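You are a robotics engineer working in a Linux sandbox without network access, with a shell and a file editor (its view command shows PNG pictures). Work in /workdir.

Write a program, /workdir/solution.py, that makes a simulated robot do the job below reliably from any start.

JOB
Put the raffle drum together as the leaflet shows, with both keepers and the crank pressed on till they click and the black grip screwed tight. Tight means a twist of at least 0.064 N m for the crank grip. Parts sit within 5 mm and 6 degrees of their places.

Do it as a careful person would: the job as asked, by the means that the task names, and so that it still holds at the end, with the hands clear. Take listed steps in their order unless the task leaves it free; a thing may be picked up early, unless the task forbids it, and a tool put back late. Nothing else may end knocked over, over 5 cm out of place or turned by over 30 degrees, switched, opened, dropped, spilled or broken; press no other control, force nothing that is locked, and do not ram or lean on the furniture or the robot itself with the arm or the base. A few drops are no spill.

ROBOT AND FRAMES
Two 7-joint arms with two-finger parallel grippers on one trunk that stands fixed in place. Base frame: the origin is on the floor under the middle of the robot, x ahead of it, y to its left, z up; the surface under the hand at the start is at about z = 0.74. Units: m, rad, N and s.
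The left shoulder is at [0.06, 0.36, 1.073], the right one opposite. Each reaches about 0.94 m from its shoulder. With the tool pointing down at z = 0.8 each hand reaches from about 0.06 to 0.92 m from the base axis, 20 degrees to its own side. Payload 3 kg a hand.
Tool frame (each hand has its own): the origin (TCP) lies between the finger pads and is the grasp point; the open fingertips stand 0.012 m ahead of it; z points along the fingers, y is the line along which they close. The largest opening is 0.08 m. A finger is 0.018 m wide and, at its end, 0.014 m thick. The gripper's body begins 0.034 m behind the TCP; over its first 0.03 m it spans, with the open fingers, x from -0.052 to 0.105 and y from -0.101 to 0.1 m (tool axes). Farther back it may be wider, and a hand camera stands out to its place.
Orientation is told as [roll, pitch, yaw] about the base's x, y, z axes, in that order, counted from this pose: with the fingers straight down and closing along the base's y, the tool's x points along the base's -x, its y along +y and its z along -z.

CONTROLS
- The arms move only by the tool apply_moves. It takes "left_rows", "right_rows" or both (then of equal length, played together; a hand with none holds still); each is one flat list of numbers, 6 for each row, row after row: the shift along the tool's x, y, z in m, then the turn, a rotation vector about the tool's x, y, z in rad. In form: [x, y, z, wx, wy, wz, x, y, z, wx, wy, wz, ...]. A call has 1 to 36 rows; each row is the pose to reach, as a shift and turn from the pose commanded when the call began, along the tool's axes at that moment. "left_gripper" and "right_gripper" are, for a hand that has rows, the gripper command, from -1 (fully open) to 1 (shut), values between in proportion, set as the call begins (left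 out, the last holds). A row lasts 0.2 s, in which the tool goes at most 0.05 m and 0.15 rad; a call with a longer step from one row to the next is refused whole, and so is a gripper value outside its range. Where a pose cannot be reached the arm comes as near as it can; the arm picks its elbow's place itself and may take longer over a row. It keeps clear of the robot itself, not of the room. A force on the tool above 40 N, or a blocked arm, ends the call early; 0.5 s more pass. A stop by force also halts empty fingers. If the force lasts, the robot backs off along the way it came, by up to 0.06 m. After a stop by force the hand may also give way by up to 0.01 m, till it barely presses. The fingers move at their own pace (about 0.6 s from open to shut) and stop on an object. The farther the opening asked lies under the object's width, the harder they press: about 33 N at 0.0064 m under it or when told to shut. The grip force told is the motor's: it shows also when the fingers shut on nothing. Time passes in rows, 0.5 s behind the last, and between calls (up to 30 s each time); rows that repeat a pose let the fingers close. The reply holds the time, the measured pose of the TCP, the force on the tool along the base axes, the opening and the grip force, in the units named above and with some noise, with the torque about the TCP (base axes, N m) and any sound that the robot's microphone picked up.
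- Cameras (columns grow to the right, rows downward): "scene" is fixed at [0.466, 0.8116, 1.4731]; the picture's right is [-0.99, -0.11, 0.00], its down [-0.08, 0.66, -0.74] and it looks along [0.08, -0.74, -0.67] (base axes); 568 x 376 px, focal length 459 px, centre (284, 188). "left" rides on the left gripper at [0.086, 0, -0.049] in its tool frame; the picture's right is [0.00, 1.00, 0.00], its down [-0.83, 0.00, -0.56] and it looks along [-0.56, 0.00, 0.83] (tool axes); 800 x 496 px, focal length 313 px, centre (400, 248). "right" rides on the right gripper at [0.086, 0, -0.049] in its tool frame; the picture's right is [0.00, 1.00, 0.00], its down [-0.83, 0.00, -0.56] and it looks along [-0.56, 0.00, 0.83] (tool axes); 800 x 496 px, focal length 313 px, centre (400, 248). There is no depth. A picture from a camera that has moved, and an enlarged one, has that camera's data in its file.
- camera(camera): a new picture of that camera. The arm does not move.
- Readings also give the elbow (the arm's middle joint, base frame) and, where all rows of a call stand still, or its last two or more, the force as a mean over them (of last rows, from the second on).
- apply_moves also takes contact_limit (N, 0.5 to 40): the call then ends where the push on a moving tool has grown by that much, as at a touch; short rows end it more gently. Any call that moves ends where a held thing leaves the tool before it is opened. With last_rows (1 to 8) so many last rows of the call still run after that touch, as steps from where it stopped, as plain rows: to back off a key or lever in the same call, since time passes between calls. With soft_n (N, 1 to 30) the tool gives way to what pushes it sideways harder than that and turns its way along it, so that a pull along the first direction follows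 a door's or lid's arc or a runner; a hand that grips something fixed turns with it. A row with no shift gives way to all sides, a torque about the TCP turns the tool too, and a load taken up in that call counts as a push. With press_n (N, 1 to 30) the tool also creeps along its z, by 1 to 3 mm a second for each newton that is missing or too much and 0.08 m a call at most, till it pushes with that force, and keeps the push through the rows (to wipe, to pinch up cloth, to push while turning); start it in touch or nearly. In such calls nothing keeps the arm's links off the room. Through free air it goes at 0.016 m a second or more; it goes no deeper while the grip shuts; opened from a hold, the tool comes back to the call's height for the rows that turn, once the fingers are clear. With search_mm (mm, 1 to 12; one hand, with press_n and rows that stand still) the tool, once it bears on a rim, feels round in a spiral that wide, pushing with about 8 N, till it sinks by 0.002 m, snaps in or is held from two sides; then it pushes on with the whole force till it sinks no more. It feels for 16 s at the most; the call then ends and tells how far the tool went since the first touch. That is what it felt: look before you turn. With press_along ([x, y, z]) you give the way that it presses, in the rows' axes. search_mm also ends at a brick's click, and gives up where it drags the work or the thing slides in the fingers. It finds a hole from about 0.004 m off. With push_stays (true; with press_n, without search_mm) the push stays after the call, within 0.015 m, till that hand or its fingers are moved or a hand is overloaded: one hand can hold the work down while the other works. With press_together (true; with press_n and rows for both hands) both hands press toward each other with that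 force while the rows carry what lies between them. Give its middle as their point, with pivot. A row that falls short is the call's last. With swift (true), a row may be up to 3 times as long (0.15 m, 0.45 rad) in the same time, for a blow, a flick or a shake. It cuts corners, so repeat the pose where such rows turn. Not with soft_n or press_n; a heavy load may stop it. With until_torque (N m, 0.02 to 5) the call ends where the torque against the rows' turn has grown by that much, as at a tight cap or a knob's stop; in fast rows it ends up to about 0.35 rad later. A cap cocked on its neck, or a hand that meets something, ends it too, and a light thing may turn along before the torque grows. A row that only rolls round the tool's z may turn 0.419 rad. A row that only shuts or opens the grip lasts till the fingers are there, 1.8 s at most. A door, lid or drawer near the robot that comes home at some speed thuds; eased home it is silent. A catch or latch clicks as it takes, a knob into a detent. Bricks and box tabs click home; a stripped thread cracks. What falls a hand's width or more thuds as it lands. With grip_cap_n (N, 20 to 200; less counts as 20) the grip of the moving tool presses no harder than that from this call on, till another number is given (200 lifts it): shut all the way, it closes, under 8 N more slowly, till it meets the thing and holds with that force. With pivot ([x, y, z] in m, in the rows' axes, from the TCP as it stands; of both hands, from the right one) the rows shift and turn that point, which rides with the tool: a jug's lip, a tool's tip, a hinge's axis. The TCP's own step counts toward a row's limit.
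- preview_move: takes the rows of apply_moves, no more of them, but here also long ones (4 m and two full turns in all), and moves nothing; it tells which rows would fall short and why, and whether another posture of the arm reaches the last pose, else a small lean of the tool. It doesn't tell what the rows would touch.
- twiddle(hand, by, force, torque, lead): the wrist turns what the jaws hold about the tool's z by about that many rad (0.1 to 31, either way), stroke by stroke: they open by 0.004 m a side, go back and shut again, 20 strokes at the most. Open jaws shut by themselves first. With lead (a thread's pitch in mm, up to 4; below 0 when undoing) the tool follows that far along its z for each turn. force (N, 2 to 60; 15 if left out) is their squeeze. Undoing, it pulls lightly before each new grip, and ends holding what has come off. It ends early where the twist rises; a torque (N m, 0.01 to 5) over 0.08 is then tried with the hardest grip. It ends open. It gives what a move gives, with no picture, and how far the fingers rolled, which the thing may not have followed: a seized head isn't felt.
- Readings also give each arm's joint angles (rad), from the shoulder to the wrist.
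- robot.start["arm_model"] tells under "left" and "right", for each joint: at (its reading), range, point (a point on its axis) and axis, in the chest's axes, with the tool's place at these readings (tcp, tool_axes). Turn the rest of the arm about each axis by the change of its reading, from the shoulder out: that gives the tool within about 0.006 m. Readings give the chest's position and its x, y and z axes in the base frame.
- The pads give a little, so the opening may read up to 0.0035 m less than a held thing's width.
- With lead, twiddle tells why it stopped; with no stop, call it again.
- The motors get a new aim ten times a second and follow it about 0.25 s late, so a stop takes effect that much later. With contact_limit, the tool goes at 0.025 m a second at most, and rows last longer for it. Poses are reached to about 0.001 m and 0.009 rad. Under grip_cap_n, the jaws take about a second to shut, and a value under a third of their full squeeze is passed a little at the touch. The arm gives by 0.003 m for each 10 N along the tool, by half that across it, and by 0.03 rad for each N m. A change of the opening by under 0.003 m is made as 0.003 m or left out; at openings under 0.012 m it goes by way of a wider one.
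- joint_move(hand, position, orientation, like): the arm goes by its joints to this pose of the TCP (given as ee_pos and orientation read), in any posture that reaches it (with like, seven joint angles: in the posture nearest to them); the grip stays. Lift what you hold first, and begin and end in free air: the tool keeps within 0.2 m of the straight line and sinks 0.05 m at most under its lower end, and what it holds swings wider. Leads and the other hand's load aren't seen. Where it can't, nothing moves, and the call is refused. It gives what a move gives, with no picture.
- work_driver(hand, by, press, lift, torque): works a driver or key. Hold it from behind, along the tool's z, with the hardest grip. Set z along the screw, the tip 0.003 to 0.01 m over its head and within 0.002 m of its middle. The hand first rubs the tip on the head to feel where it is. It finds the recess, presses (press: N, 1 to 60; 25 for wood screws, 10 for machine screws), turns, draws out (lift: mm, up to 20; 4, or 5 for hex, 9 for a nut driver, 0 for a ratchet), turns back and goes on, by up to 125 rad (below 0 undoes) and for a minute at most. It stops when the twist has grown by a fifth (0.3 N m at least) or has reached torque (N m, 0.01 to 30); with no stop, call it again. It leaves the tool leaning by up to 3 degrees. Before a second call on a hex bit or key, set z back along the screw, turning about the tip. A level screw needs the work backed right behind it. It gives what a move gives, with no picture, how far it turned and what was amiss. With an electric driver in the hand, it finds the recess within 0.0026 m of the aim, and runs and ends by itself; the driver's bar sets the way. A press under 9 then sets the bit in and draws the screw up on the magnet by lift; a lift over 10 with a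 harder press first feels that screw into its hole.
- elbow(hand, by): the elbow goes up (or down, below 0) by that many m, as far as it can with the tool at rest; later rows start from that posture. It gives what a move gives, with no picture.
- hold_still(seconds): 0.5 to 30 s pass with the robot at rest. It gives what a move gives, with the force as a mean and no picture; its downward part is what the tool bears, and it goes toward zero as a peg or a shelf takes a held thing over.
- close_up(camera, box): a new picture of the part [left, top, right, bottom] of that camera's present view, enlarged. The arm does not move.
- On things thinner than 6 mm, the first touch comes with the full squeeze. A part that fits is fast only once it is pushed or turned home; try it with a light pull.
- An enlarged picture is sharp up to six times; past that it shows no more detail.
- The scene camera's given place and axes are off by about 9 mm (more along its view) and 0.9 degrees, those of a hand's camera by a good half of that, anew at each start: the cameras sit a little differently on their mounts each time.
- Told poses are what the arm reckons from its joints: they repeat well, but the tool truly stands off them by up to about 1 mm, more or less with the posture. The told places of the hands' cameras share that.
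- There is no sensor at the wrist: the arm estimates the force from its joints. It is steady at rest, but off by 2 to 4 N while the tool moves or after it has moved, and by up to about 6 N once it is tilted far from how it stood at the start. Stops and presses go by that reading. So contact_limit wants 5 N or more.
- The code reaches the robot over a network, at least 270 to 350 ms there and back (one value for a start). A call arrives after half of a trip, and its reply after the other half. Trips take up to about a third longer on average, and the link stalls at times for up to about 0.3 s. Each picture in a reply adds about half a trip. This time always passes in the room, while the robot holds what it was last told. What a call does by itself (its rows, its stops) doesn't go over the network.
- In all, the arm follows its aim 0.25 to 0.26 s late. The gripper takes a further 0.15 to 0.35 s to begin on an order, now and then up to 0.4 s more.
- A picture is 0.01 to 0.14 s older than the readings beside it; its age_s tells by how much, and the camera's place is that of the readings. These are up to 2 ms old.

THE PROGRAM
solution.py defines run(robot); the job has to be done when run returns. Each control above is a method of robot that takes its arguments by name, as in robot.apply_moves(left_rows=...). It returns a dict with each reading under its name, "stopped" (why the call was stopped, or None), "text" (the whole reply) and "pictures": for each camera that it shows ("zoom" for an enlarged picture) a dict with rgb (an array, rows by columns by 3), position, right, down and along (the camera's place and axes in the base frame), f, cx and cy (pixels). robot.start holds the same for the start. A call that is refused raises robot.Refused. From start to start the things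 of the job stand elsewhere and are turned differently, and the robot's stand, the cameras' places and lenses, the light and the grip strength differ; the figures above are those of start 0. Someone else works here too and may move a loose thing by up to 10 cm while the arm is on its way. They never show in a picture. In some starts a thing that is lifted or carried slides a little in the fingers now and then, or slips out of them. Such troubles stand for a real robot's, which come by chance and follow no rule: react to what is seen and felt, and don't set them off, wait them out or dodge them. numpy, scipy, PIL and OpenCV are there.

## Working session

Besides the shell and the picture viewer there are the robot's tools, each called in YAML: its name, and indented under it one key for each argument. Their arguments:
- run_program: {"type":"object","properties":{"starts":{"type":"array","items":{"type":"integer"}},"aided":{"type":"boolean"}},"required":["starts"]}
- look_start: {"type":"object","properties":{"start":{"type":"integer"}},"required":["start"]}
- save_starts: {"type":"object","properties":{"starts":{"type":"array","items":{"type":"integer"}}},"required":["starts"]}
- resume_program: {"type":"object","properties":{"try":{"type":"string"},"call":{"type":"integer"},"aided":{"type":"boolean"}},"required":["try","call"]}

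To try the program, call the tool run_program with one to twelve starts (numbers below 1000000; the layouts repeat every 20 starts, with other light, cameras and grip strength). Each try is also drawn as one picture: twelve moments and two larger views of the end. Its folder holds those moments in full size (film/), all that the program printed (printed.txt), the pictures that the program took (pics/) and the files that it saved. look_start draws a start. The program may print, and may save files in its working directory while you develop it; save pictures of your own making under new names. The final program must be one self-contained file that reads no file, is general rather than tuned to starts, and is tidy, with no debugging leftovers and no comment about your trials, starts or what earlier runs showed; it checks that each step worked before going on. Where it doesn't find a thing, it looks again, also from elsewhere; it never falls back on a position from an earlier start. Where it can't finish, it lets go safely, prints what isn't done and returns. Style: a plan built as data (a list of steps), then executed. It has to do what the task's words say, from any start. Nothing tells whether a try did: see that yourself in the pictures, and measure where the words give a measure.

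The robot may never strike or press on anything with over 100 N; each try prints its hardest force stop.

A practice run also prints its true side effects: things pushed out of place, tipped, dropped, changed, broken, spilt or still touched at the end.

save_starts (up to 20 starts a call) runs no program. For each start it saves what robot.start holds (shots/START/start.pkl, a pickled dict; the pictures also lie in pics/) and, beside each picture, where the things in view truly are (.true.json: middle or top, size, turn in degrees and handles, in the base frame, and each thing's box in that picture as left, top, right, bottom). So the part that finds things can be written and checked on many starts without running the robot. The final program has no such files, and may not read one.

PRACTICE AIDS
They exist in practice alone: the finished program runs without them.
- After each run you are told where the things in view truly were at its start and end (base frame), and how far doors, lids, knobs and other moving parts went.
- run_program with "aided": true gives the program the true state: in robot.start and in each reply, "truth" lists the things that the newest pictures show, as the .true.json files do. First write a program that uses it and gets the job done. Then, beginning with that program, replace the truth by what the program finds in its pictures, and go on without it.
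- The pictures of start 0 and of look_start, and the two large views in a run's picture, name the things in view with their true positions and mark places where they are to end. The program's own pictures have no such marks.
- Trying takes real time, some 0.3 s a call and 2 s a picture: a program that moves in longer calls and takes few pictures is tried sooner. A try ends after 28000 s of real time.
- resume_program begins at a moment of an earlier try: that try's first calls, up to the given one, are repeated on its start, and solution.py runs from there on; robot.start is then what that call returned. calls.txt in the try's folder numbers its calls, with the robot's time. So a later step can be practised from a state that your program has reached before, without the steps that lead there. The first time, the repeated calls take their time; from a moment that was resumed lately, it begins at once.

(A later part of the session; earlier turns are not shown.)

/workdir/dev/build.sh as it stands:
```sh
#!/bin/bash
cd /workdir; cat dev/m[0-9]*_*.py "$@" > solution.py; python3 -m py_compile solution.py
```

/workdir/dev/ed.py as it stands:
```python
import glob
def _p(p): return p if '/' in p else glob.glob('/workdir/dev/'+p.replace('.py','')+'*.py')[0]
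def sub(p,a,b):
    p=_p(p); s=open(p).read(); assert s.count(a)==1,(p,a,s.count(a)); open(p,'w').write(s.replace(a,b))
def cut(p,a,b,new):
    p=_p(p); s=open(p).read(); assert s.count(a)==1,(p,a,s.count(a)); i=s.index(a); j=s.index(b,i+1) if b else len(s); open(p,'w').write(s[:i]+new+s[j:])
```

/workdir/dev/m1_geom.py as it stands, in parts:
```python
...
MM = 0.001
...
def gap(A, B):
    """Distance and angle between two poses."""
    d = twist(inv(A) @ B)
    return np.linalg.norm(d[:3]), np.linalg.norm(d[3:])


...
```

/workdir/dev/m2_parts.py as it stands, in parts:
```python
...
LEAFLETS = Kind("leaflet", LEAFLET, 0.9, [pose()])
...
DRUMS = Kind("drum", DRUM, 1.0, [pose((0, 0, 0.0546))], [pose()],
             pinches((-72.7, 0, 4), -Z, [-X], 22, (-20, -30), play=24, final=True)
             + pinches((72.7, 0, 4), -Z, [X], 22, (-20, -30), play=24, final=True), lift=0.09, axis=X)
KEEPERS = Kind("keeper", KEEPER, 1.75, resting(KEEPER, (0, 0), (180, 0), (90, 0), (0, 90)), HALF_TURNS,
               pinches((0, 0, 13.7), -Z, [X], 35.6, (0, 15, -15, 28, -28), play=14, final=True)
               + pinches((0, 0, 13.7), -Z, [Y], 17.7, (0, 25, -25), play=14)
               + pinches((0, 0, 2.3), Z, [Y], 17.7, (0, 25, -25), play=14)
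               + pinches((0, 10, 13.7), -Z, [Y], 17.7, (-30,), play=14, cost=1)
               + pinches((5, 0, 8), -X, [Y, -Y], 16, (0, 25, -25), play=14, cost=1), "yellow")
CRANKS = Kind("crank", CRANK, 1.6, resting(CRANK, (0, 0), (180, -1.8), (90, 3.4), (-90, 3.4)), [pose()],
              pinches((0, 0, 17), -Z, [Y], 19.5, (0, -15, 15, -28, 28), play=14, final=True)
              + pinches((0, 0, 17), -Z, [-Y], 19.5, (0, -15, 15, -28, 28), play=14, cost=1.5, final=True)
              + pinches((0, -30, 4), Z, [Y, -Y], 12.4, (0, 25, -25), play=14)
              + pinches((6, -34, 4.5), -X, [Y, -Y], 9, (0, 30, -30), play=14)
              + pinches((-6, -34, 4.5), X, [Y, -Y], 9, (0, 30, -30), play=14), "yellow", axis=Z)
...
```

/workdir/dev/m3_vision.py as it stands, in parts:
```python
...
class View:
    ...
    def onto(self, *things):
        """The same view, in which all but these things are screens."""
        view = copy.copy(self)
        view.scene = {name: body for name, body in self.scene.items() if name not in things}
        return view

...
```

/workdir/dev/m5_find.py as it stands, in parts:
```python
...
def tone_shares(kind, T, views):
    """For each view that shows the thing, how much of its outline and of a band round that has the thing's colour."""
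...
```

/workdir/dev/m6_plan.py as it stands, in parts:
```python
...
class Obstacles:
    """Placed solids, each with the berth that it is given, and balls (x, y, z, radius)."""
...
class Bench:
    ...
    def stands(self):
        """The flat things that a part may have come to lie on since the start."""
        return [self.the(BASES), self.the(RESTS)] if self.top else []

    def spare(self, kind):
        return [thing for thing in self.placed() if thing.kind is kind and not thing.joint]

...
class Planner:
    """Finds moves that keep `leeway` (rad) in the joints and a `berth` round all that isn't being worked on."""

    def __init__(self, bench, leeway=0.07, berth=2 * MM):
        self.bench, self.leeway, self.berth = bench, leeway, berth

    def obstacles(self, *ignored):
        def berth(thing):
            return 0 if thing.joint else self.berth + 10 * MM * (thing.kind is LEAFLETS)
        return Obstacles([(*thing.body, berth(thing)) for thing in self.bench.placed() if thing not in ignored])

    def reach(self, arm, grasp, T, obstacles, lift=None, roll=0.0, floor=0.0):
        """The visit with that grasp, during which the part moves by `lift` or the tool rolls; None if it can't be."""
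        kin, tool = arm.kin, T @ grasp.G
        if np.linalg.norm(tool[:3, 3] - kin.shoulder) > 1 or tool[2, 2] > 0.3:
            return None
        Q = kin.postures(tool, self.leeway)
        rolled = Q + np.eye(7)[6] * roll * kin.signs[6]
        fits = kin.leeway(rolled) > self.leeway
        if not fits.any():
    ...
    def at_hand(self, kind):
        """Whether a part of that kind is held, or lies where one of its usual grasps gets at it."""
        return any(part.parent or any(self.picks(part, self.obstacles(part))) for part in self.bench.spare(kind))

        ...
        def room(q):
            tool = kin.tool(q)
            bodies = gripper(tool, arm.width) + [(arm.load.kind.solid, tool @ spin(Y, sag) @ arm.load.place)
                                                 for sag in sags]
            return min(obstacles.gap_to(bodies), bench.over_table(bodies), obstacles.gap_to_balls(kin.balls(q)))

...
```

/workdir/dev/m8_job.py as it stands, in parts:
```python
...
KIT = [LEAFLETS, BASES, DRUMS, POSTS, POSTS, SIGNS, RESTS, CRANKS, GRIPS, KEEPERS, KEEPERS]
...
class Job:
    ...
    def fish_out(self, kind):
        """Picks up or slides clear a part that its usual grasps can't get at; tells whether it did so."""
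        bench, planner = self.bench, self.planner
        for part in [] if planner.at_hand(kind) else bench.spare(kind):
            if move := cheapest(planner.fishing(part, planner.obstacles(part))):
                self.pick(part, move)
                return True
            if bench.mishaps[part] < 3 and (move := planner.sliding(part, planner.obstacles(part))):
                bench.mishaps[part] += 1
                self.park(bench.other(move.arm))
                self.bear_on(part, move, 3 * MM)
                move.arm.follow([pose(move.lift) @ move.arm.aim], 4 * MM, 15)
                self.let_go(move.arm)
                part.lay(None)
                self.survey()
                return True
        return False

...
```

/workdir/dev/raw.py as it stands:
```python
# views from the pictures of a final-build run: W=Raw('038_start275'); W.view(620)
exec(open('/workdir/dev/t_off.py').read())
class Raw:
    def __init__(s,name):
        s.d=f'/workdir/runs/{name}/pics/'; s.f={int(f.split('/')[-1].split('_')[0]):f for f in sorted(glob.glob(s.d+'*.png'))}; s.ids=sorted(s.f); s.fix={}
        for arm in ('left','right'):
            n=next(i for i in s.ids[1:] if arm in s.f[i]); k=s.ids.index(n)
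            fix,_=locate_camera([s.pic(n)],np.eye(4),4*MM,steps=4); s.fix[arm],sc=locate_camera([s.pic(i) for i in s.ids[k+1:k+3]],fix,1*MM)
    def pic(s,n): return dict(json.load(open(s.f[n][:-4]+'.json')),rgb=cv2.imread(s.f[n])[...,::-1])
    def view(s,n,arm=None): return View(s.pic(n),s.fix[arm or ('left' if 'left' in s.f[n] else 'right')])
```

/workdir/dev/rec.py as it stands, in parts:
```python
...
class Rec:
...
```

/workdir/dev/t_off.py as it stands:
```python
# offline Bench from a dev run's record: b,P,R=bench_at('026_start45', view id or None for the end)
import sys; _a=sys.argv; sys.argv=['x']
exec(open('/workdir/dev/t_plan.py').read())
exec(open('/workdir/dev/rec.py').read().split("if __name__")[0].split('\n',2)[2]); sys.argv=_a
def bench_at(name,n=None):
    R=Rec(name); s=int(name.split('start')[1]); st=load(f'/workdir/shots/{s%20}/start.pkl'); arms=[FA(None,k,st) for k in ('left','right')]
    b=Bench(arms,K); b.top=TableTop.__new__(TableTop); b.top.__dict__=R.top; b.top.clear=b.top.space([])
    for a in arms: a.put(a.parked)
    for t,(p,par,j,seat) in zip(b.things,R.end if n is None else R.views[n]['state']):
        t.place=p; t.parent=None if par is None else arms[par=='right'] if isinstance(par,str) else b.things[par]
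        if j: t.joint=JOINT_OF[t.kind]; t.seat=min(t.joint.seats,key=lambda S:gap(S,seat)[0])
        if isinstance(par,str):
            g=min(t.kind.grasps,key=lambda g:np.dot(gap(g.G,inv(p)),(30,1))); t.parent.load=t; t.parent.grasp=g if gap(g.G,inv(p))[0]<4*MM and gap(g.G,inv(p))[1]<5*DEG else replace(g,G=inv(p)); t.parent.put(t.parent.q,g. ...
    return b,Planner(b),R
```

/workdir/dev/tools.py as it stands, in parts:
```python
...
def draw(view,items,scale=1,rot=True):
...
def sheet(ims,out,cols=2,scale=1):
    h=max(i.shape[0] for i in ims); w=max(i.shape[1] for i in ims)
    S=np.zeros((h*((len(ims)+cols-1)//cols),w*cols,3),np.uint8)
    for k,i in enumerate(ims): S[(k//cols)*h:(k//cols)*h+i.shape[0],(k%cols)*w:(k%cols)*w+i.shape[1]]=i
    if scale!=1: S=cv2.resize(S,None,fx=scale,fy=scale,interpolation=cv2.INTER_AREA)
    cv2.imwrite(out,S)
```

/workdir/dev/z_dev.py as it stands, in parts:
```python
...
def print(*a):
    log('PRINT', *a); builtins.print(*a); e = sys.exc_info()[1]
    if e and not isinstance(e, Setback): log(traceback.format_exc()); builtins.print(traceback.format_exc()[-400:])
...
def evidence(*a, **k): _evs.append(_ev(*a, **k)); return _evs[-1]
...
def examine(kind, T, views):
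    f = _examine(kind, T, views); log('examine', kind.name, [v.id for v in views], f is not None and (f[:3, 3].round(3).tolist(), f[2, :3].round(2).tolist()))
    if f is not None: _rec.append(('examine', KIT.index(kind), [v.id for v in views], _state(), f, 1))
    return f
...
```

View /workdir/pics/a.png

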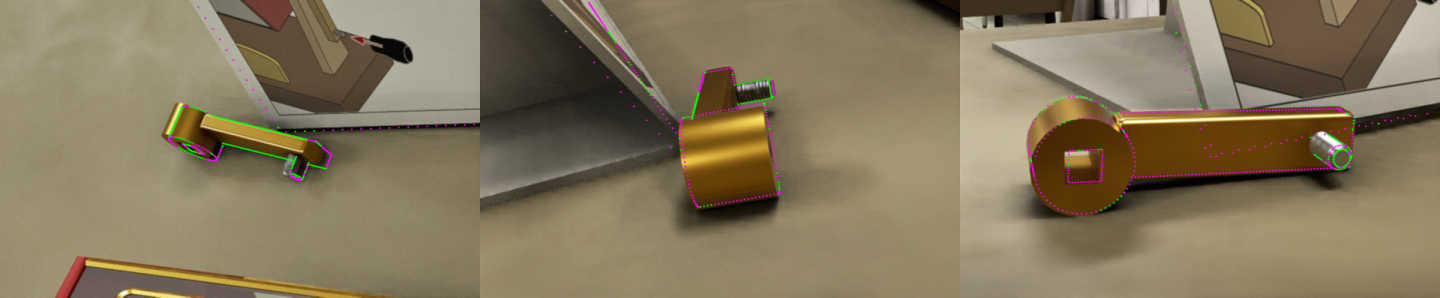

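```bash
cd /workdir && export OMP_NUM_THREADS=1 OPENBLAS_NUM_THREADS=1 && python - <<'E'
exec(open('dev/ed.py').read())
cut('m6','''    """Finds moves that keep `leeway`''','''        return Obstacles([(*thing.body, berth''','''    """Finds moves that keep `leeway` (rad) in the joints and a `berth` round all that isn't being worked on.

    The leaflet, which might topple, is given `extra` room."""

    def __init__(self, bench, leeway=0.07, berth=2 * MM, extra=10 * MM):
        self.bench, self.leeway, self.berth, self.extra = bench, leeway, berth, extra

    def obstacles(self, *ignored):
        def berth(thing):
            return 0 if thing.joint else self.berth + self.extra * (thing.kind is LEAFLETS)
''')
sub('m8','''        bench, planner = self.bench, self.planner
        for part in [] if planner.at_hand(kind) else bench.spare(kind):
''','''        bench, planner = self.bench, Planner(self.bench, extra=3 * MM)
        for part in [] if self.planner.at_hand(kind) else bench.spare(kind):
''')
sub('m8','bench.mishaps[part] < 3','bench.mishaps[part] < 5')
E
dev/build.sh dev/z_dev.py; cat > dev/t_ex.py <<'E'
# re-run examine on all recorded close looks, starting from the recorded result turned to its first rest
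exec(open('/workdir/dev/t_off.py').read())
for d in sorted(sum((glob.glob('/workdir/runs/'+a) for a in sys.argv[1:]),[])):
    name=d.split('/')[-1]
    try: R=Rec(name)
    except Exception as e: continue
    for kind,k,vs,st,T,sc in R.rec:
        if kind!='examine' or KIT[k] is DRUMS: continue
        b,P,_=bench_at(name,vs[0]); K_=KIT[k]
        t=min([x for x in b.things if x.kind is K_ and x.place is not None],key=lambda x:gap(x.T,T)[0])
        close=[R.view(i,b.things).onto(t,*b.stands()) for i in vs]
        S=examine(K_,t.T,close)
        if S is None: print(name,K_.name,'NONE',flush=True); continue
        d=min(gap(S@tw,T) for tw in K_.twins); dz=np.degrees(np.arccos(min(1,S[:3,2]@T[:3,2])))
        if d[0]>1.5*MM or dz>4: print(name,K_.name,'%.1f %.0f ev %.0f -> %.0f'%(d[0]*1000,dz,evidence(K_.solid,T,close),evidence(K_.solid,S,close)),T[2,:3],S[2,:3],flush=True)
        else: print('.',end='',flush=True)
E
(python dev/t_ex.py '02[79]*' '030*' > /tmp/l1.txt 2>&1 &); timeout 570 python dev/t_ex.py '03[3-7]*' > /tmp/l2.txt 2>&1; cat /tmp/l1.txt /tmp/l2.txt
```

```text
.....027_start78 sign 1.7 2 ev 156 -> 228 [-0.  0.  1.] [0.003 0.032 0.999]
..................030_start138 grip NONE
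......033_start227 crank 16.2 178 ev 244 -> 251 [ 0. -0.  1.] [-0.    -0.031 -1.   ]
.033_start232 post 4.4 0 ev 356 -> 395 [1. 0. 0.] [ 1.     0.001 -0.001]
...036_start240 keeper NONE
036_start240 keeper NONE
036_start240 keeper NONE
..........037_start240 keeper 127.2 0 ev 138 -> 279 [ 0. -0.  1.] [0.006 0.    1.   ]
```

```bash
cd /workdir && export OMP_NUM_THREADS=1 OPENBLAS_NUM_THREADS=1 && cat > /tmp/a.py <<'E'
exec(open('/workdir/dev/t_off.py').read())
ims=[]
for name,K_ in (('037_start240',KEEPERS),('033_start227',CRANKS)):
    R=Rec(name)
    for kind,k,vs,st,T,sc in R.rec:
        if kind!='examine' or KIT[k] is not K_: continue
        b,P,_=bench_at(name,vs[0])
        t=min([x for x in b.things if x.kind is K_ and x.place is not None],key=lambda x:gap(x.T,T)[0]); print(t.joint is not None)
        close=[R.view(i,b.things).onto(t,*b.stands()) for i in vs]
        if K_ is CRANKS:
            S=examine(K_,t.T,close)
            for P in (T,S): ims+=[draw(v,[(K_.solid,P)])[110:390,230:570] for v in close]; print(list(tone_shares(K_,P,close)),[evidence(K_.solid,P,[v]) for v in close])
sheet(ims,'/workdir/pics/a.png',4,1)
E
python /tmp/a.py | sed 's/np.float64//g; s/\(\.[0-9][0-9]\)[0-9]*/\1/g'
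```

```text
True
False
[((0.78), (0.12)), ((0.74), (0.18)), ((0.80), (0.0)), ((0.81), (0.0))] [(61.60), (-59.45), (114.55), (127.24)]
[((0.83), (0.14)), ((0.63), (0.41)), ((0.68), (0.26)), ((0.70), (0.20))] [(90.15), (-15.74), (87.14), (89.84)]
```

View /workdir/pics/a.png

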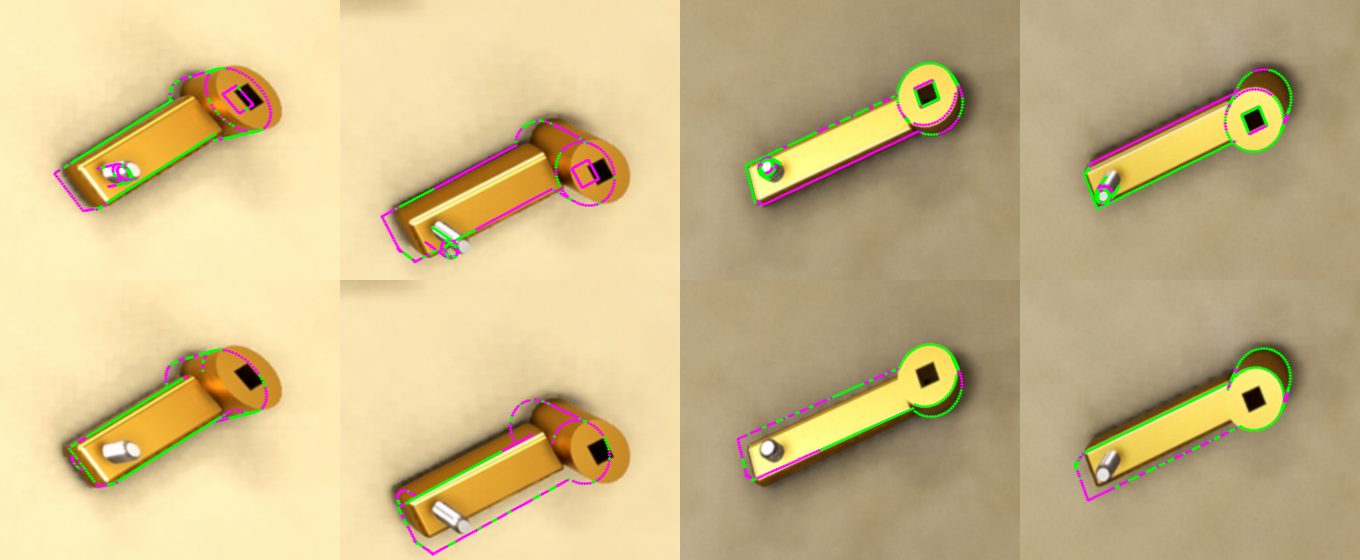

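```bash
cd /workdir && wc -l dev/m*.py && grep -n "def " dev/m7_sight.py && sed -n '/def examine/,/^    def /p' dev/m7_sight.py
```

```text
   224 dev/m1_geom.py
   229 dev/m2_parts.py
   197 dev/m3_vision.py
   222 dev/m4_arm.py
   256 dev/m5_find.py
   558 dev/m6_plan.py
   161 dev/m7_sight.py
   498 dev/m8_job.py
    47 dev/m9_main.py
     4 dev/mk_res.py
    12 dev/mont.py
  2408 total
9:def look(bench, arm, points=None, zoom=4):
17:def sight(thing, views):
21:    def settle(start, reach=5 * MM):
41:def locate(thing, views):
51:def seen(found):
55:def in_sight(thing, view):
59:def aim_at_guide(joint, host, seat, views):
67:def sight_load(part, view):
76:    def slid(shifts, tilts):
87:def find_roll(bench, views):
100:def on_a_seat(bench, kind, views):
109:def stage(bench, views):
115:def find_fixtures(bench, views):
128:def take_stock(bench, views, site_views):
```

```bash
cd /workdir && cat dev/t_ex.py; cat /tmp/pre.py; cat dev/jb.sh dev/rs.sh
```

```text
# re-run examine on all recorded close looks, starting from the recorded result turned to its first rest
exec(open('/workdir/dev/t_off.py').read())
for d in sorted(sum((glob.glob('/workdir/runs/'+a) for a in sys.argv[1:]),[])):
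    name=d.split('/')[-1]
    try: R=Rec(name)
    except Exception as e: continue
    for kind,k,vs,st,T,sc in R.rec:
        if kind!='examine' or KIT[k] is DRUMS: continue
        b,P,_=bench_at(name,vs[0]); K_=KIT[k]
        t=min([x for x in b.things if x.kind is K_ and x.place is not None],key=lambda x:gap(x.T,T)[0])
        close=[R.view(i,b.things).onto(t,*b.stands()) for i in vs]
        S=examine(K_,t.T,close)
        if S is None: print(name,K_.name,'NONE',flush=True); continue
        d=min(gap(S@tw,T) for tw in K_.twins); dz=np.degrees(np.arccos(min(1,S[:3,2]@T[:3,2])))
        if d[0]>1.5*MM or dz>4: print(name,K_.name,'%.1f %.0f ev %.0f -> %.0f'%(d[0]*1000,dz,evidence(K_.solid,T,close),evidence(K_.solid,S,close)),T[2,:3],S[2,:3],flush=True)
        else: print('.',end='',flush=True)
exec(open('/workdir/dev/raw.py').read())
W=Raw('038_start262'); b=mk(2); P=Planner(b); base=b.the(BASES)
for j in (MORTISE,MORTISE,SLOT,FORKS,FORK_TOP,FORK_TOP):
    t=b.spare(j.part)[0]; h,s=b.free_seats(j)[0]; t.parent,t.place,t.joint,t.seat=h,s,j,s
c=b.the(CRANKS); ims=[]
def V(ids,arms=('left','left','right','right')):
    vs=[W.view(n,a) for n,a in zip(ids,arms)]
    for v,a in zip(vs,arms): v.scene=dict(enumerate(assembly(base.T)+[b.the(LEAFLETS).body]+gripper(v.tool,0 if a=='left' else 0.034)[1:]))
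    return vs
#!/bin/bash
# dev/jb.sh mode seeds...
export OMP_NUM_THREADS=1 OPENBLAS_NUM_THREADS=1; cd /workdir; m=$1; shift
echo "$@" | xargs -n 1 -P 2 timeout 400 python3 dev/t_job.py $m 2>&1
#!/bin/bash
awk '{n++; t+=$(NF-5); a+=$(NF-3); b+=$(NF-2); c+=$(NF-1); d+=$NF; if($2!="ok") print} END{printf "n %d cpu %.0f time %.0f risk %.1f high %.1f grip %.1f\n",n,t/n,a/n,b/n,c/n,d/n}' $1 | cut -c1-260
```

```bash
cd /workdir && cat dev/m5_find.py dev/m7_sight.py
```

```text
# ---------------------------------------------------------------- finding things on the table

TABLE = 0.741
AREA = np.array([(0.18, -0.7), (1.15, 0.7)])


class Overhead:
    """Views redrawn as seen from above, at any height over the table.

    Once the table's `top` is known, only the edges that are new on it count."""

    def __init__(self, views, cell, area=AREA, top=None):
        self.views, self.cell, self.origin = views, cell, area[0]
        self.grid = np.dstack(np.meshgrid(*(np.arange(a, b, cell) for a, b in area.T), indexing="ij"))
        self.shape = self.grid.shape[:2]
        self.masks = [255 * v.uncovered(2).astype(np.uint8) for v in views]
        self.earlier = top and Overhead(top.views, cell, area)
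        self.on_table = top.under(self.grid, top.extent) if top else True
        self.fields = {}

    def pictures(self, height):
        """Each view's picture at that height, and where it is valid."""
        for view, mask in zip(self.views, self.masks):
            to_camera = (inv(view.camera) @ pose((*self.origin, TABLE + height)))[:3]
            lens = np.array([(view.f, 0, view.middle[0]), (0, view.f, view.middle[1]), Z])
            H = lens @ to_camera[:, (1, 0, 3)] * (self.cell, self.cell, 1)
            rgb, valid = (cv2.warpPerspective(image, H, self.shape[::-1],
                                              flags=cv2.INTER_LINEAR | cv2.WARP_INVERSE_MAP)
                          for image in (view.rgb, mask))
            yield rgb, cv2.erode(valid, np.ones((5, 5))) > 250

    def field(self, height):
        """The direction of the edges (as a doubled angle), strong where all views agree on it."""
        level = round(height / self.cell)
        if level not in self.fields:
            total, count = np.zeros((2, *self.shape), np.float32), np.zeros(self.shape, np.float32)
            for rgb, valid in self.pictures(level * self.cell):
                xx, yy, xy = gradient_products(rgb, 0.8)
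                total += np.array([yy - xx, -2 * xy]) * (valid / (xx + yy + 0.03))
                count += valid
            self.fields[level] = total / np.maximum(count, 0.6 * min(len(self.views), 4))
            if self.earlier:
                self.fields[level] -= self.earlier.field(height)
        return self.fields[level]

    def near_tone(self, tone, height):
        """The cells near which one of the views shows that tone."""
        points = np.dstack([self.grid, np.full(self.shape, TABLE + height)])
        return np.any([cv2.remap(cv2.blur((v.tones[tone] & v.uncovered(1)).astype(np.float32), (11, 11)),
                                 v.project(points).astype(np.float32), None, cv2.INTER_NEAREST) > 0.1
                       for v in self.views], axis=0)

    def candidates(self, kind, rest, count):
        """The poses in which a thing resting that way lines up best with the edges."""
        at, along, _ = kind.solid.seen_edges(apply(inv(rest), 5 * Z))
        at, along = apply(rest, at), along @ rest[:3, :3].T
        chosen = spread(at, 60)
        at, angles = at[chosen], heading(along[chosen].T)
        middle = (at[:, :2].min(0) + at[:, :2].max(0)) / 2
        flat = (at[:, :2] - middle) / self.cell
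        rim = int(np.linalg.norm(flat, axis=1).max()) + 2
        fields = {z: np.pad(self.field(z * self.cell), ((0, 0), (rim, rim), (rim, rim)))
                  for z in set(np.round(at[:, 2] / self.cell))}
        best, best_yaw = np.zeros((2, *self.shape), np.float32)
        for yaw in np.linspace(0, 2 * np.pi, 2 * rim + 8, endpoint=False):
            score = np.zeros(self.shape, np.float32)
            cells = np.round(flat @ turns(2, yaw)[:2, :2].T).astype(int) + rim
            for (i, j), z, angle in zip(cells, np.round(at[:, 2] / self.cell), 2 * (angles + yaw)):
                for plane, weight in zip(fields[z], (np.cos(angle), np.sin(angle))):
                    cv2.scaleAdd(plane[i:i + self.shape[0], j:j + self.shape[1]], weight / len(at), score, score)
            best_yaw[score > best] = yaw
            best = np.maximum(best, score)
        best *= self.on_table
        if kind.tone:
            best *= self.near_tone(kind.tone, apply(rest, kind.solid.centre)[2])
        peaks = np.argwhere((best > 0.15) & (best == cv2.dilate(best, np.ones((7, 7)))))
        peaks = sorted(map(tuple, peaks), key=lambda p: -best[p])[:count]
        return [(best[p], pose((*self.grid[p], TABLE), Z * best_yaw[p]) @ pose((*-middle, 0)) @ rest) for p in peaks]


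def gradient_products(rgb, blur):
    dx, dy = (cv2.Sobel(np.sqrt(rgb + 10), -1, *order, scale=1 / 8) for order in ((0, 1), (1, 0)))
    return [cv2.GaussianBlur(cv2.transform(a * b, np.ones((1, 3))), (0, 0), blur)
            for a, b in ((dx, dx), (dy, dy), (dx, dy))]


def tone_shares(kind, T, views):
    """For each view that shows the thing, how much of its outline and of a band round that has the thing's colour."""
    for view in views:
        free, tone = view.uncovered(1), view.tones[kind.tone]
        inner, near, far = (view.covered([(kind.solid, T)], grow) & free for grow in (0, 2, 6))
        if inner.sum() > 30:
            yield tone[inner].mean(), tone[far & ~near].sum() / max((far & ~near).sum(), 1)


def tone_match(kind, T, views):
    """How well the thing's colour fills its outline and stops there, in the better half of the views."""
    matches = sorted(inside - 2 * outside for inside, outside in tone_shares(kind, T, views))
    return np.mean(matches[len(matches) // 2:]) if matches else 0.0


def fit_lying(solid, T, views, reach=5 * MM):
    return fit(solid, T, views, (10, 10, 0.6, 0.05, 0.05, 8), pose(apply(T, solid.centre)), reach)


def fit_leaning(solid, T, views, reach=6 * MM):
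    return fit(solid, T, views, (5, 5, 5, 10, 10, 10), pose(apply(T, solid.centre)), reach)


def end_for_end(solid, T):
    middle = pose(apply(T, solid.centre * (solid is not DRUM)))
    return middle @ spin(Z, np.pi) @ inv(middle) @ T


def right_way_round(kind, T, views):
    """Decides between a lying thing's pose and the same turned end for end; tells whether that is beyond doubt."""
    ways = [T, end_for_end(kind.solid, T)]
    if kind is DRUMS:
        marks = [evidence(SQUARE_END, way, views, [(DRUM, way)]) for way in ways]
        return ways[np.argmax(marks)], np.ptp(marks) > 60
    found, turned = (fit_lying(kind.solid, way, views) for way in ways)
    return turned.T if turned.score > found.score + 0.03 else T, True


def sightings(kind, overhead, taken, rests, settle=fit_lying):
    """Where a thing of that kind may lie outside the solids `taken`, with the merit of each sighting, best first."""
    def is_free(T, overlap):
        return all(clearance(kind.solid, T, *body, 0) > -overlap for body in taken)

    found = []
    for rest in rests:
        free = ((score, T) for score, T in overhead.candidates(kind, rest, 30) if is_free(T, kind.solid.radius / 7))
        for score, T in itertools.islice(free, 5 if kind.tone else 3):
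            best = settle(kind.solid, T, overhead.views, max(2 * overhead.cell, 5 * MM))
            best.score += score + (tone_match(kind, best.T, overhead.views) if kind.tone else 0)
            found += [best] * is_free(best.T, 5 * MM)
    return sorted(found, reverse=True)


def any_rest(kind):
    """A part's ways to lie: on the table, on the sign's rest or the like, or on the base."""
    return [pose(height * Z) @ rest for height in (0, 0.013, 0.026) for rest in kind.rests]


def any_lean(kind):
    """A long part's ways to lean on something."""
    leans = [spin(axis, angle * DEG) @ kind.rests[kind is SIGNS] for axis in (X, Y, -X, -Y) for angle in (14, 32)]
    return [pose(-apply(T, kind.solid.corners)[:, 2].min() * Z) @ T for T in leans if kind.solid.radius > 0.03]


def search(kind, views, taken, top=None):
    """The likeliest poses of a thing of that kind, and whether the first is beyond doubt."""
    solid = kind.solid
    overhead = Overhead(views, (4 if solid.radius > 0.1 else 2.5) * MM, top=top)
    found = sightings(kind, overhead, taken, kind.rests[:1])
    if found and found[0].score > kind.merit:
        T, sure = right_way_round(kind, found[0].T, views)
        return [T], sure
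    if not kind.grasps:
        return [], False
    found = sightings(kind, overhead, taken, any_rest(kind))
    found += sightings(kind, overhead, taken, any_lean(kind), fit_leaning)
    guesses = []
    for guess in sorted(found, reverse=True):
        if guess.score > 0.6 * kind.merit and all(clearance(solid, guess.T, solid, T, 0.01) > 0 for T in guesses):
            guesses.append(guess.T)
    return guesses[:4], False


def tumbles(kind, T):
    """All of a part's ways to lie at the place of T and square to it."""
    yaw = heading(T[:, np.abs(T[2, :3]).argmin()])
    place = pose((*apply(T, kind.solid.centre)[:2], TABLE), Z * yaw)
    lowest = apply(T, kind.solid.corners)[:, 2].min()
    return [place @ spin(Z, k * 90 * DEG) @ rest for rest in any_rest(kind) for k in range(4)
            if abs(apply(place @ rest, kind.solid.corners)[:, 2].min() - max(lowest, TABLE)) < 8 * MM]


def examine(kind, T, views):
    """The pose, lying or leaning, that enlarged views show for a part near T; None if they don't show one."""
    solid, middle = kind.solid, apply(T, kind.solid.centre)[:2]
    overhead = Overhead(views, solid.radius / 30, np.array([middle - 2.2 * solid.radius, middle + 2.2 * solid.radius]))

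    def judged(settle, starts, weight=1.0):
        poses = (settle(solid, start, views).T for start in starts)
        return [Fit(P, evidence(solid, P, views) * weight, 1) for P in poses]

    starts = [T, *(found.T for found in sightings(kind, overhead, [], any_rest(kind))[:10])]
    lying = judged(fit_lying, starts + [end_for_end(solid, start) for start in starts], 1.2)
    leaning = judged(fit_leaning, [T, *(found.T for found in lying)])
    for found in (max(leaning), max(lying)) * (kind is not DRUMS):
        lying += judged(fit_lying, tumbles(kind, found.T), 1.2)
    best = max(lying + leaning)
    coloured = not kind.tone or any(inside - outside > 0.28 for inside, outside in tone_shares(kind, best.T, views))
    if best.score > 0 and coloured:
        return right_way_round(kind, best.T, views)[0] if kind is DRUMS else best.T


class TableTop:
    """Where the table is bare (or bears only the kit), and where other things lie on it."""

    CELL = 4 * MM
    CLUTTER = 0.022

    def __init__(self, views, kit):
        fine = Overhead(views, self.CELL / 2)
        rough, seen = np.zeros((2, *fine.grid[::2, ::2].shape[:2]), int)
        for rgb, valid in fine.pictures(0):
            detail = np.sqrt(cv2.GaussianBlur(rgb, (0, 0), 0.6)) - np.sqrt(cv2.GaussianBlur(rgb, (0, 0), 1.5))
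            valid = ~grown(~valid, 2)
            rough += grown(valid & (np.linalg.norm(detail, axis=2) > 0.2), 2)[::2, ::2]
            seen += valid[::2, ::2]
        self.views, self.grid = views, fine.grid[::2, ::2]
        smooth = np.where(seen > 0, rough < seen.clip(max=2), self.footprint(kit, 0.05)) | self.footprint(kit, 0.008)
        _, patches = cv2.connectedComponents((~grown(~smooth, 3)).astype(np.uint8))
        self.bare = ~grown(~grown(np.isin(patches, patches[self.footprint(kit)]) & (patches > 0), 7), 4)
        rows, columns = (np.flatnonzero(count > 0.35 * count.max()) for count in map(self.bare.sum, (1, 0)))
        top = np.zeros_like(self.bare)
        top[rows[0]:rows[-1], columns[0]:columns[-1]] = True
        self.front = self.grid[rows[0], 0, 0]
        self.extent = grown(top | self.bare, 3)
        self.clutter = top & grown(~grown(self.bare, 5), 2)
        self.clear = self.space([])

    def cells(self, points):
        cells = np.round((np.asarray(points)[..., :2] - AREA[0]) / self.CELL).astype(int)
        return cells.clip(0, np.array(self.grid.shape[:2]) - 1)

    def footprint(self, bodies, margin=0.0):
        mask = np.zeros(self.grid.shape[:2], np.uint8)
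        for solid, T in bodies:
            cells = self.cells(apply(T, solid.corners))[:, ::-1]
            cv2.fillConvexPoly(mask, cv2.convexHull(cells.astype(np.int32)), 1)
        return grown(mask, round(margin / self.CELL))

    def space(self, bodies):
        """For each cell, the distance to the nearest of the bodies, other things or the table's edge."""
        return cv2.distanceTransform((self.bare & ~self.footprint(bodies)).astype(np.uint8), cv2.DIST_L2, 5) * self.CELL

    def under(self, points, chart):
        return chart[tuple(np.moveaxis(self.cells(points), -1, 0))]

    def inland(self, points):
        """How far the points are from the table's edge and the other things on it."""
        return self.under(points, self.clear)

    def height(self, points):
        """How high the points are over the table and the other things on it."""
        return points[:, 2] - TABLE - self.CLUTTER * self.under(points, self.clutter)


def grown(mask, cells):
    disc = cv2.getStructuringElement(cv2.MORPH_ELLIPSE, (2 * cells + 1,) * 2)
    return cv2.dilate(mask.astype(np.uint8), disc) > 0


# ---------------------------------------------------------------- keeping track of things

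SEEN, SEEN_IN_HAND = 0.5, 0.62
SITE = box((-125, 160), (-75, 75), (0, 200)).corners


def look(bench, arm, points=None, zoom=4):
    """A view from the arm's camera, if points are given an enlarged one of these."""
    view, other = View(arm.picture(points, zoom), arm.fix), bench.other(arm)
    hands = gripper(view.tool, arm.width + 2.6 * MM * bool(arm.load))[1:] + gripper(other.T, other.width)
    view.scene = {thing: thing.body for thing in bench.placed()} | dict(enumerate(hands))
    return view


def sight(thing, views):
    """Fits a thing to the views: where it should be and, if it isn't plainly there, round about."""
    solid, own, T = thing.kind.solid, [view.onto(thing) for view in views], thing.T

    def settle(start, reach=5 * MM):
        if thing.joint:
            return fit(solid, start, own, thing.joint.play, reach=reach)
        if thing.parent:
            return fit(solid, start, own, (0.5, 0.5, 0.5, 0.7, 0.7, 0.7), thing.parent.T, reach)
        return fit_lying(solid, start, own, reach)

    first, about = [T], [pose((x, y, 0)) @ T for x, y in itertools.product((0, -0.008, 0.008), repeat=2)]
    if thing.joint:
        first = [thing.parent.T @ thing.seat]
    if thing.joint is FORKS:
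        first = [first[0] @ spin(X, twist(inv(first[0]) @ T)[3] + a * DEG) for a in (0, -10, 10, -22, 22)]
    if thing.joint is SQUARE:
        about += [T @ spin(Z, a * DEG) for a in (-10, 10, -20, 20)]
    if thing.kind is BASES:
        about += [T @ seat @ spin(Z, way * a * DEG) @ inv(seat)
                  for seat in MORTISE.seats for way in (-1, 1) for a in range(4, 33, 4)]
    return best_fit(map(settle, first), map(settle, [T]), (settle(start, 10 * MM) for start in about))


def locate(thing, views):
    """Corrects the place of a thing and of what it is mounted on; tells whether it is there."""
    if thing.joint:
        locate(thing.parent, views)
    found = sight(thing, views)
    if seen(found):
        thing.T = found.T
    return seen(found)


def seen(found):
    return found.score > SEEN and found.share > 0.12


def in_sight(thing, view):
    return Matches(view.onto(thing), *thing.body, 1).share > 0.2


def aim_at_guide(joint, host, seat, views):
    """Corrects the host's place by the very hole or pin that the part has to meet."""
    slack = (1, 1, 0.01, 0.01, 0.01, 1 if joint is SLOT else 0.01)
    found = fit(joint.guide, host.T @ seat, [view.onto(host) for view in views], slack, reach=2 * MM)
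    if found.score > 0.65:
        host.T = found.T @ inv(seat)


def sight_load(part, view):
    """Fits a part to a view from the hand that holds it; it may have slid, swung or rolled in the fingers."""
    solid, axis, own, tool = part.kind.solid, part.kind.axis, [view.onto(part)], view.tool
    slack, rolls = ((3, 1, 3, 0.5, 6, 3), [pose()]) if axis is None else (
        (3, 1, 3, 8, 8, 8), [spin(axis, roll * DEG) for roll in (0, -16, 16)])
    held = fit(solid, tool @ part.place, own, (1, 1, 0.03, 0.3, 0.1, 2), tool, 2.5 * MM)
    if held.score > 0.7 and abs((inv(tool) @ held.T @ inv(part.place))[0, 3]) < 0.5 * MM:
        return held

    def slid(shifts, tilts):
        for (x, z), tilt, roll in itertools.product(shifts, tilts, rolls):
            start = tool @ pose((x * MM, 0, z * MM), Y * tilt * DEG) @ part.place @ roll
            yield fit(solid, start, own, slack, tool, 5 * MM)

    return best_fit([fit(solid, held.T, own, slack, tool, 1.5 * MM), *slid([(0, 0)], [0])],
                    slid([(0, 0), (0, 6), (-5, 0), (5, 0)], (0, -8, 8, -20, 20)),
                    slid(itertools.product((-12, 12, -20, 20, -28, 28), (-3, 4)), (0, -12, 12)),
                    slid([(0, 0), (0, 6)], [*range(-90, -29, 10), *range(30, 91, 10)]))


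def find_roll(bench, views):
    """Decides which of the mounted drum's six sides is up: by the crank once that is on, else by the hatch."""
    drum, crank, grip = map(bench.the, (DRUMS, CRANKS, GRIPS))
    ways = [drum.T @ spin(X, k * 60 * DEG) for k in range(6)]
    if crank.joint:
        views = [view.onto(crank, grip) for view in views]
        marks = [evidence(CRANK, fit(CRANK, T @ crank.seat, views, SQUARE.play).T, views) for T in ways]
    else:
        marks = [evidence(HATCH, T, [view.onto(drum) for view in views]) for T in ways]
    if max(marks) > max(marks[0], 0) + 25:
        drum.T = ways[np.argmax(marks)]


def on_a_seat(bench, kind, views):
    """A list with the pose of a part of that kind that has dropped onto one of its free seats, if there is one."""
    joint = JOINT_OF.get(kind)
    seats = bench.free_seats(joint) if joint and views else []
    fits = sorted(fit(kind.solid, host.T @ seat @ pose(height * MM * Z), views, (1, 1, 4, 3, 3, 3), reach=5 * MM)
                  for host, seat in seats if host.joint or host.kind is BASES for height in range(0, joint.depth, 5))
    return [found.T for found in fits[-1:] if found.score > 0.7 and found.share > 0.3]


def stage(bench, views):
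    """Brings the views' scenes up to date."""
    for view in views:
        view.scene |= {thing: thing.body for thing in bench.placed() if thing.parent not in bench.arms}


def find_fixtures(bench, views):
    """Finds the leaflet and the base, where they were or else anywhere on the table; tells whether it did."""
    leaflet, base, found = bench.the(LEAFLETS), bench.the(BASES), False
    for thing in (leaflet, base):
        found = thing.place is not None and locate(thing, views)
        if not found:
            taken = [leaflet.body] if thing is base and leaflet.place is not None else []
            guesses, found = search(thing.kind, [view.onto(thing, *bench.mounted()) for view in views], taken)
            thing.place = guesses[0] if found else thing.place
        stage(bench, views)
    return found and leaflet.place is not None


def take_stock(bench, views, site_views):
    """Checks that the parts are where they were and searches for those that aren't.

    Returns the parts that need a closer look, each with its likeliest poses, if any."""
    sign, rest = bench.the(SIGNS), bench.the(RESTS)
    missing, doubtful = [], []
    stage(bench, site_views)
    for thing in bench.things:
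        if thing.parent not in bench.arms and (thing.kind.grasps or thing is rest and sign.joint):
            found = thing.place is not None and sight(thing, site_views if thing.joint else views)
            if found and seen(found):
                thing.T = found.T
            elif not found or found.share > 0.3:
                missing.append(thing)
            if thing.joint is FORKS:
                find_roll(bench, site_views)
    views, site_views = ([view.onto(*missing) for view in some] for some in (views, site_views))
    for thing in missing:
        if thing is not rest and not thing.joint:
            thing.lay(None)
    for thing in missing:
        taken = [other.body for other in bench.placed() if other not in (thing, rest)]
        guesses, sure = on_a_seat(bench, thing.kind, site_views), True
        if not guesses:
            guesses, sure = search(thing.kind, [view.onto(*bench.stands()) for view in views], taken, bench.top)
            sure = thing is rest or sure and not bench.top
        if not sure:
            doubtful.append((thing, guesses))
        if guesses and not thing.joint:
            thing.place = guesses[0]
            if thing is sign and rest.place is None:
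                rest.place = thing.place @ inv(SIGNS.rests[0])
            stage(bench, views)
    return doubtful
```

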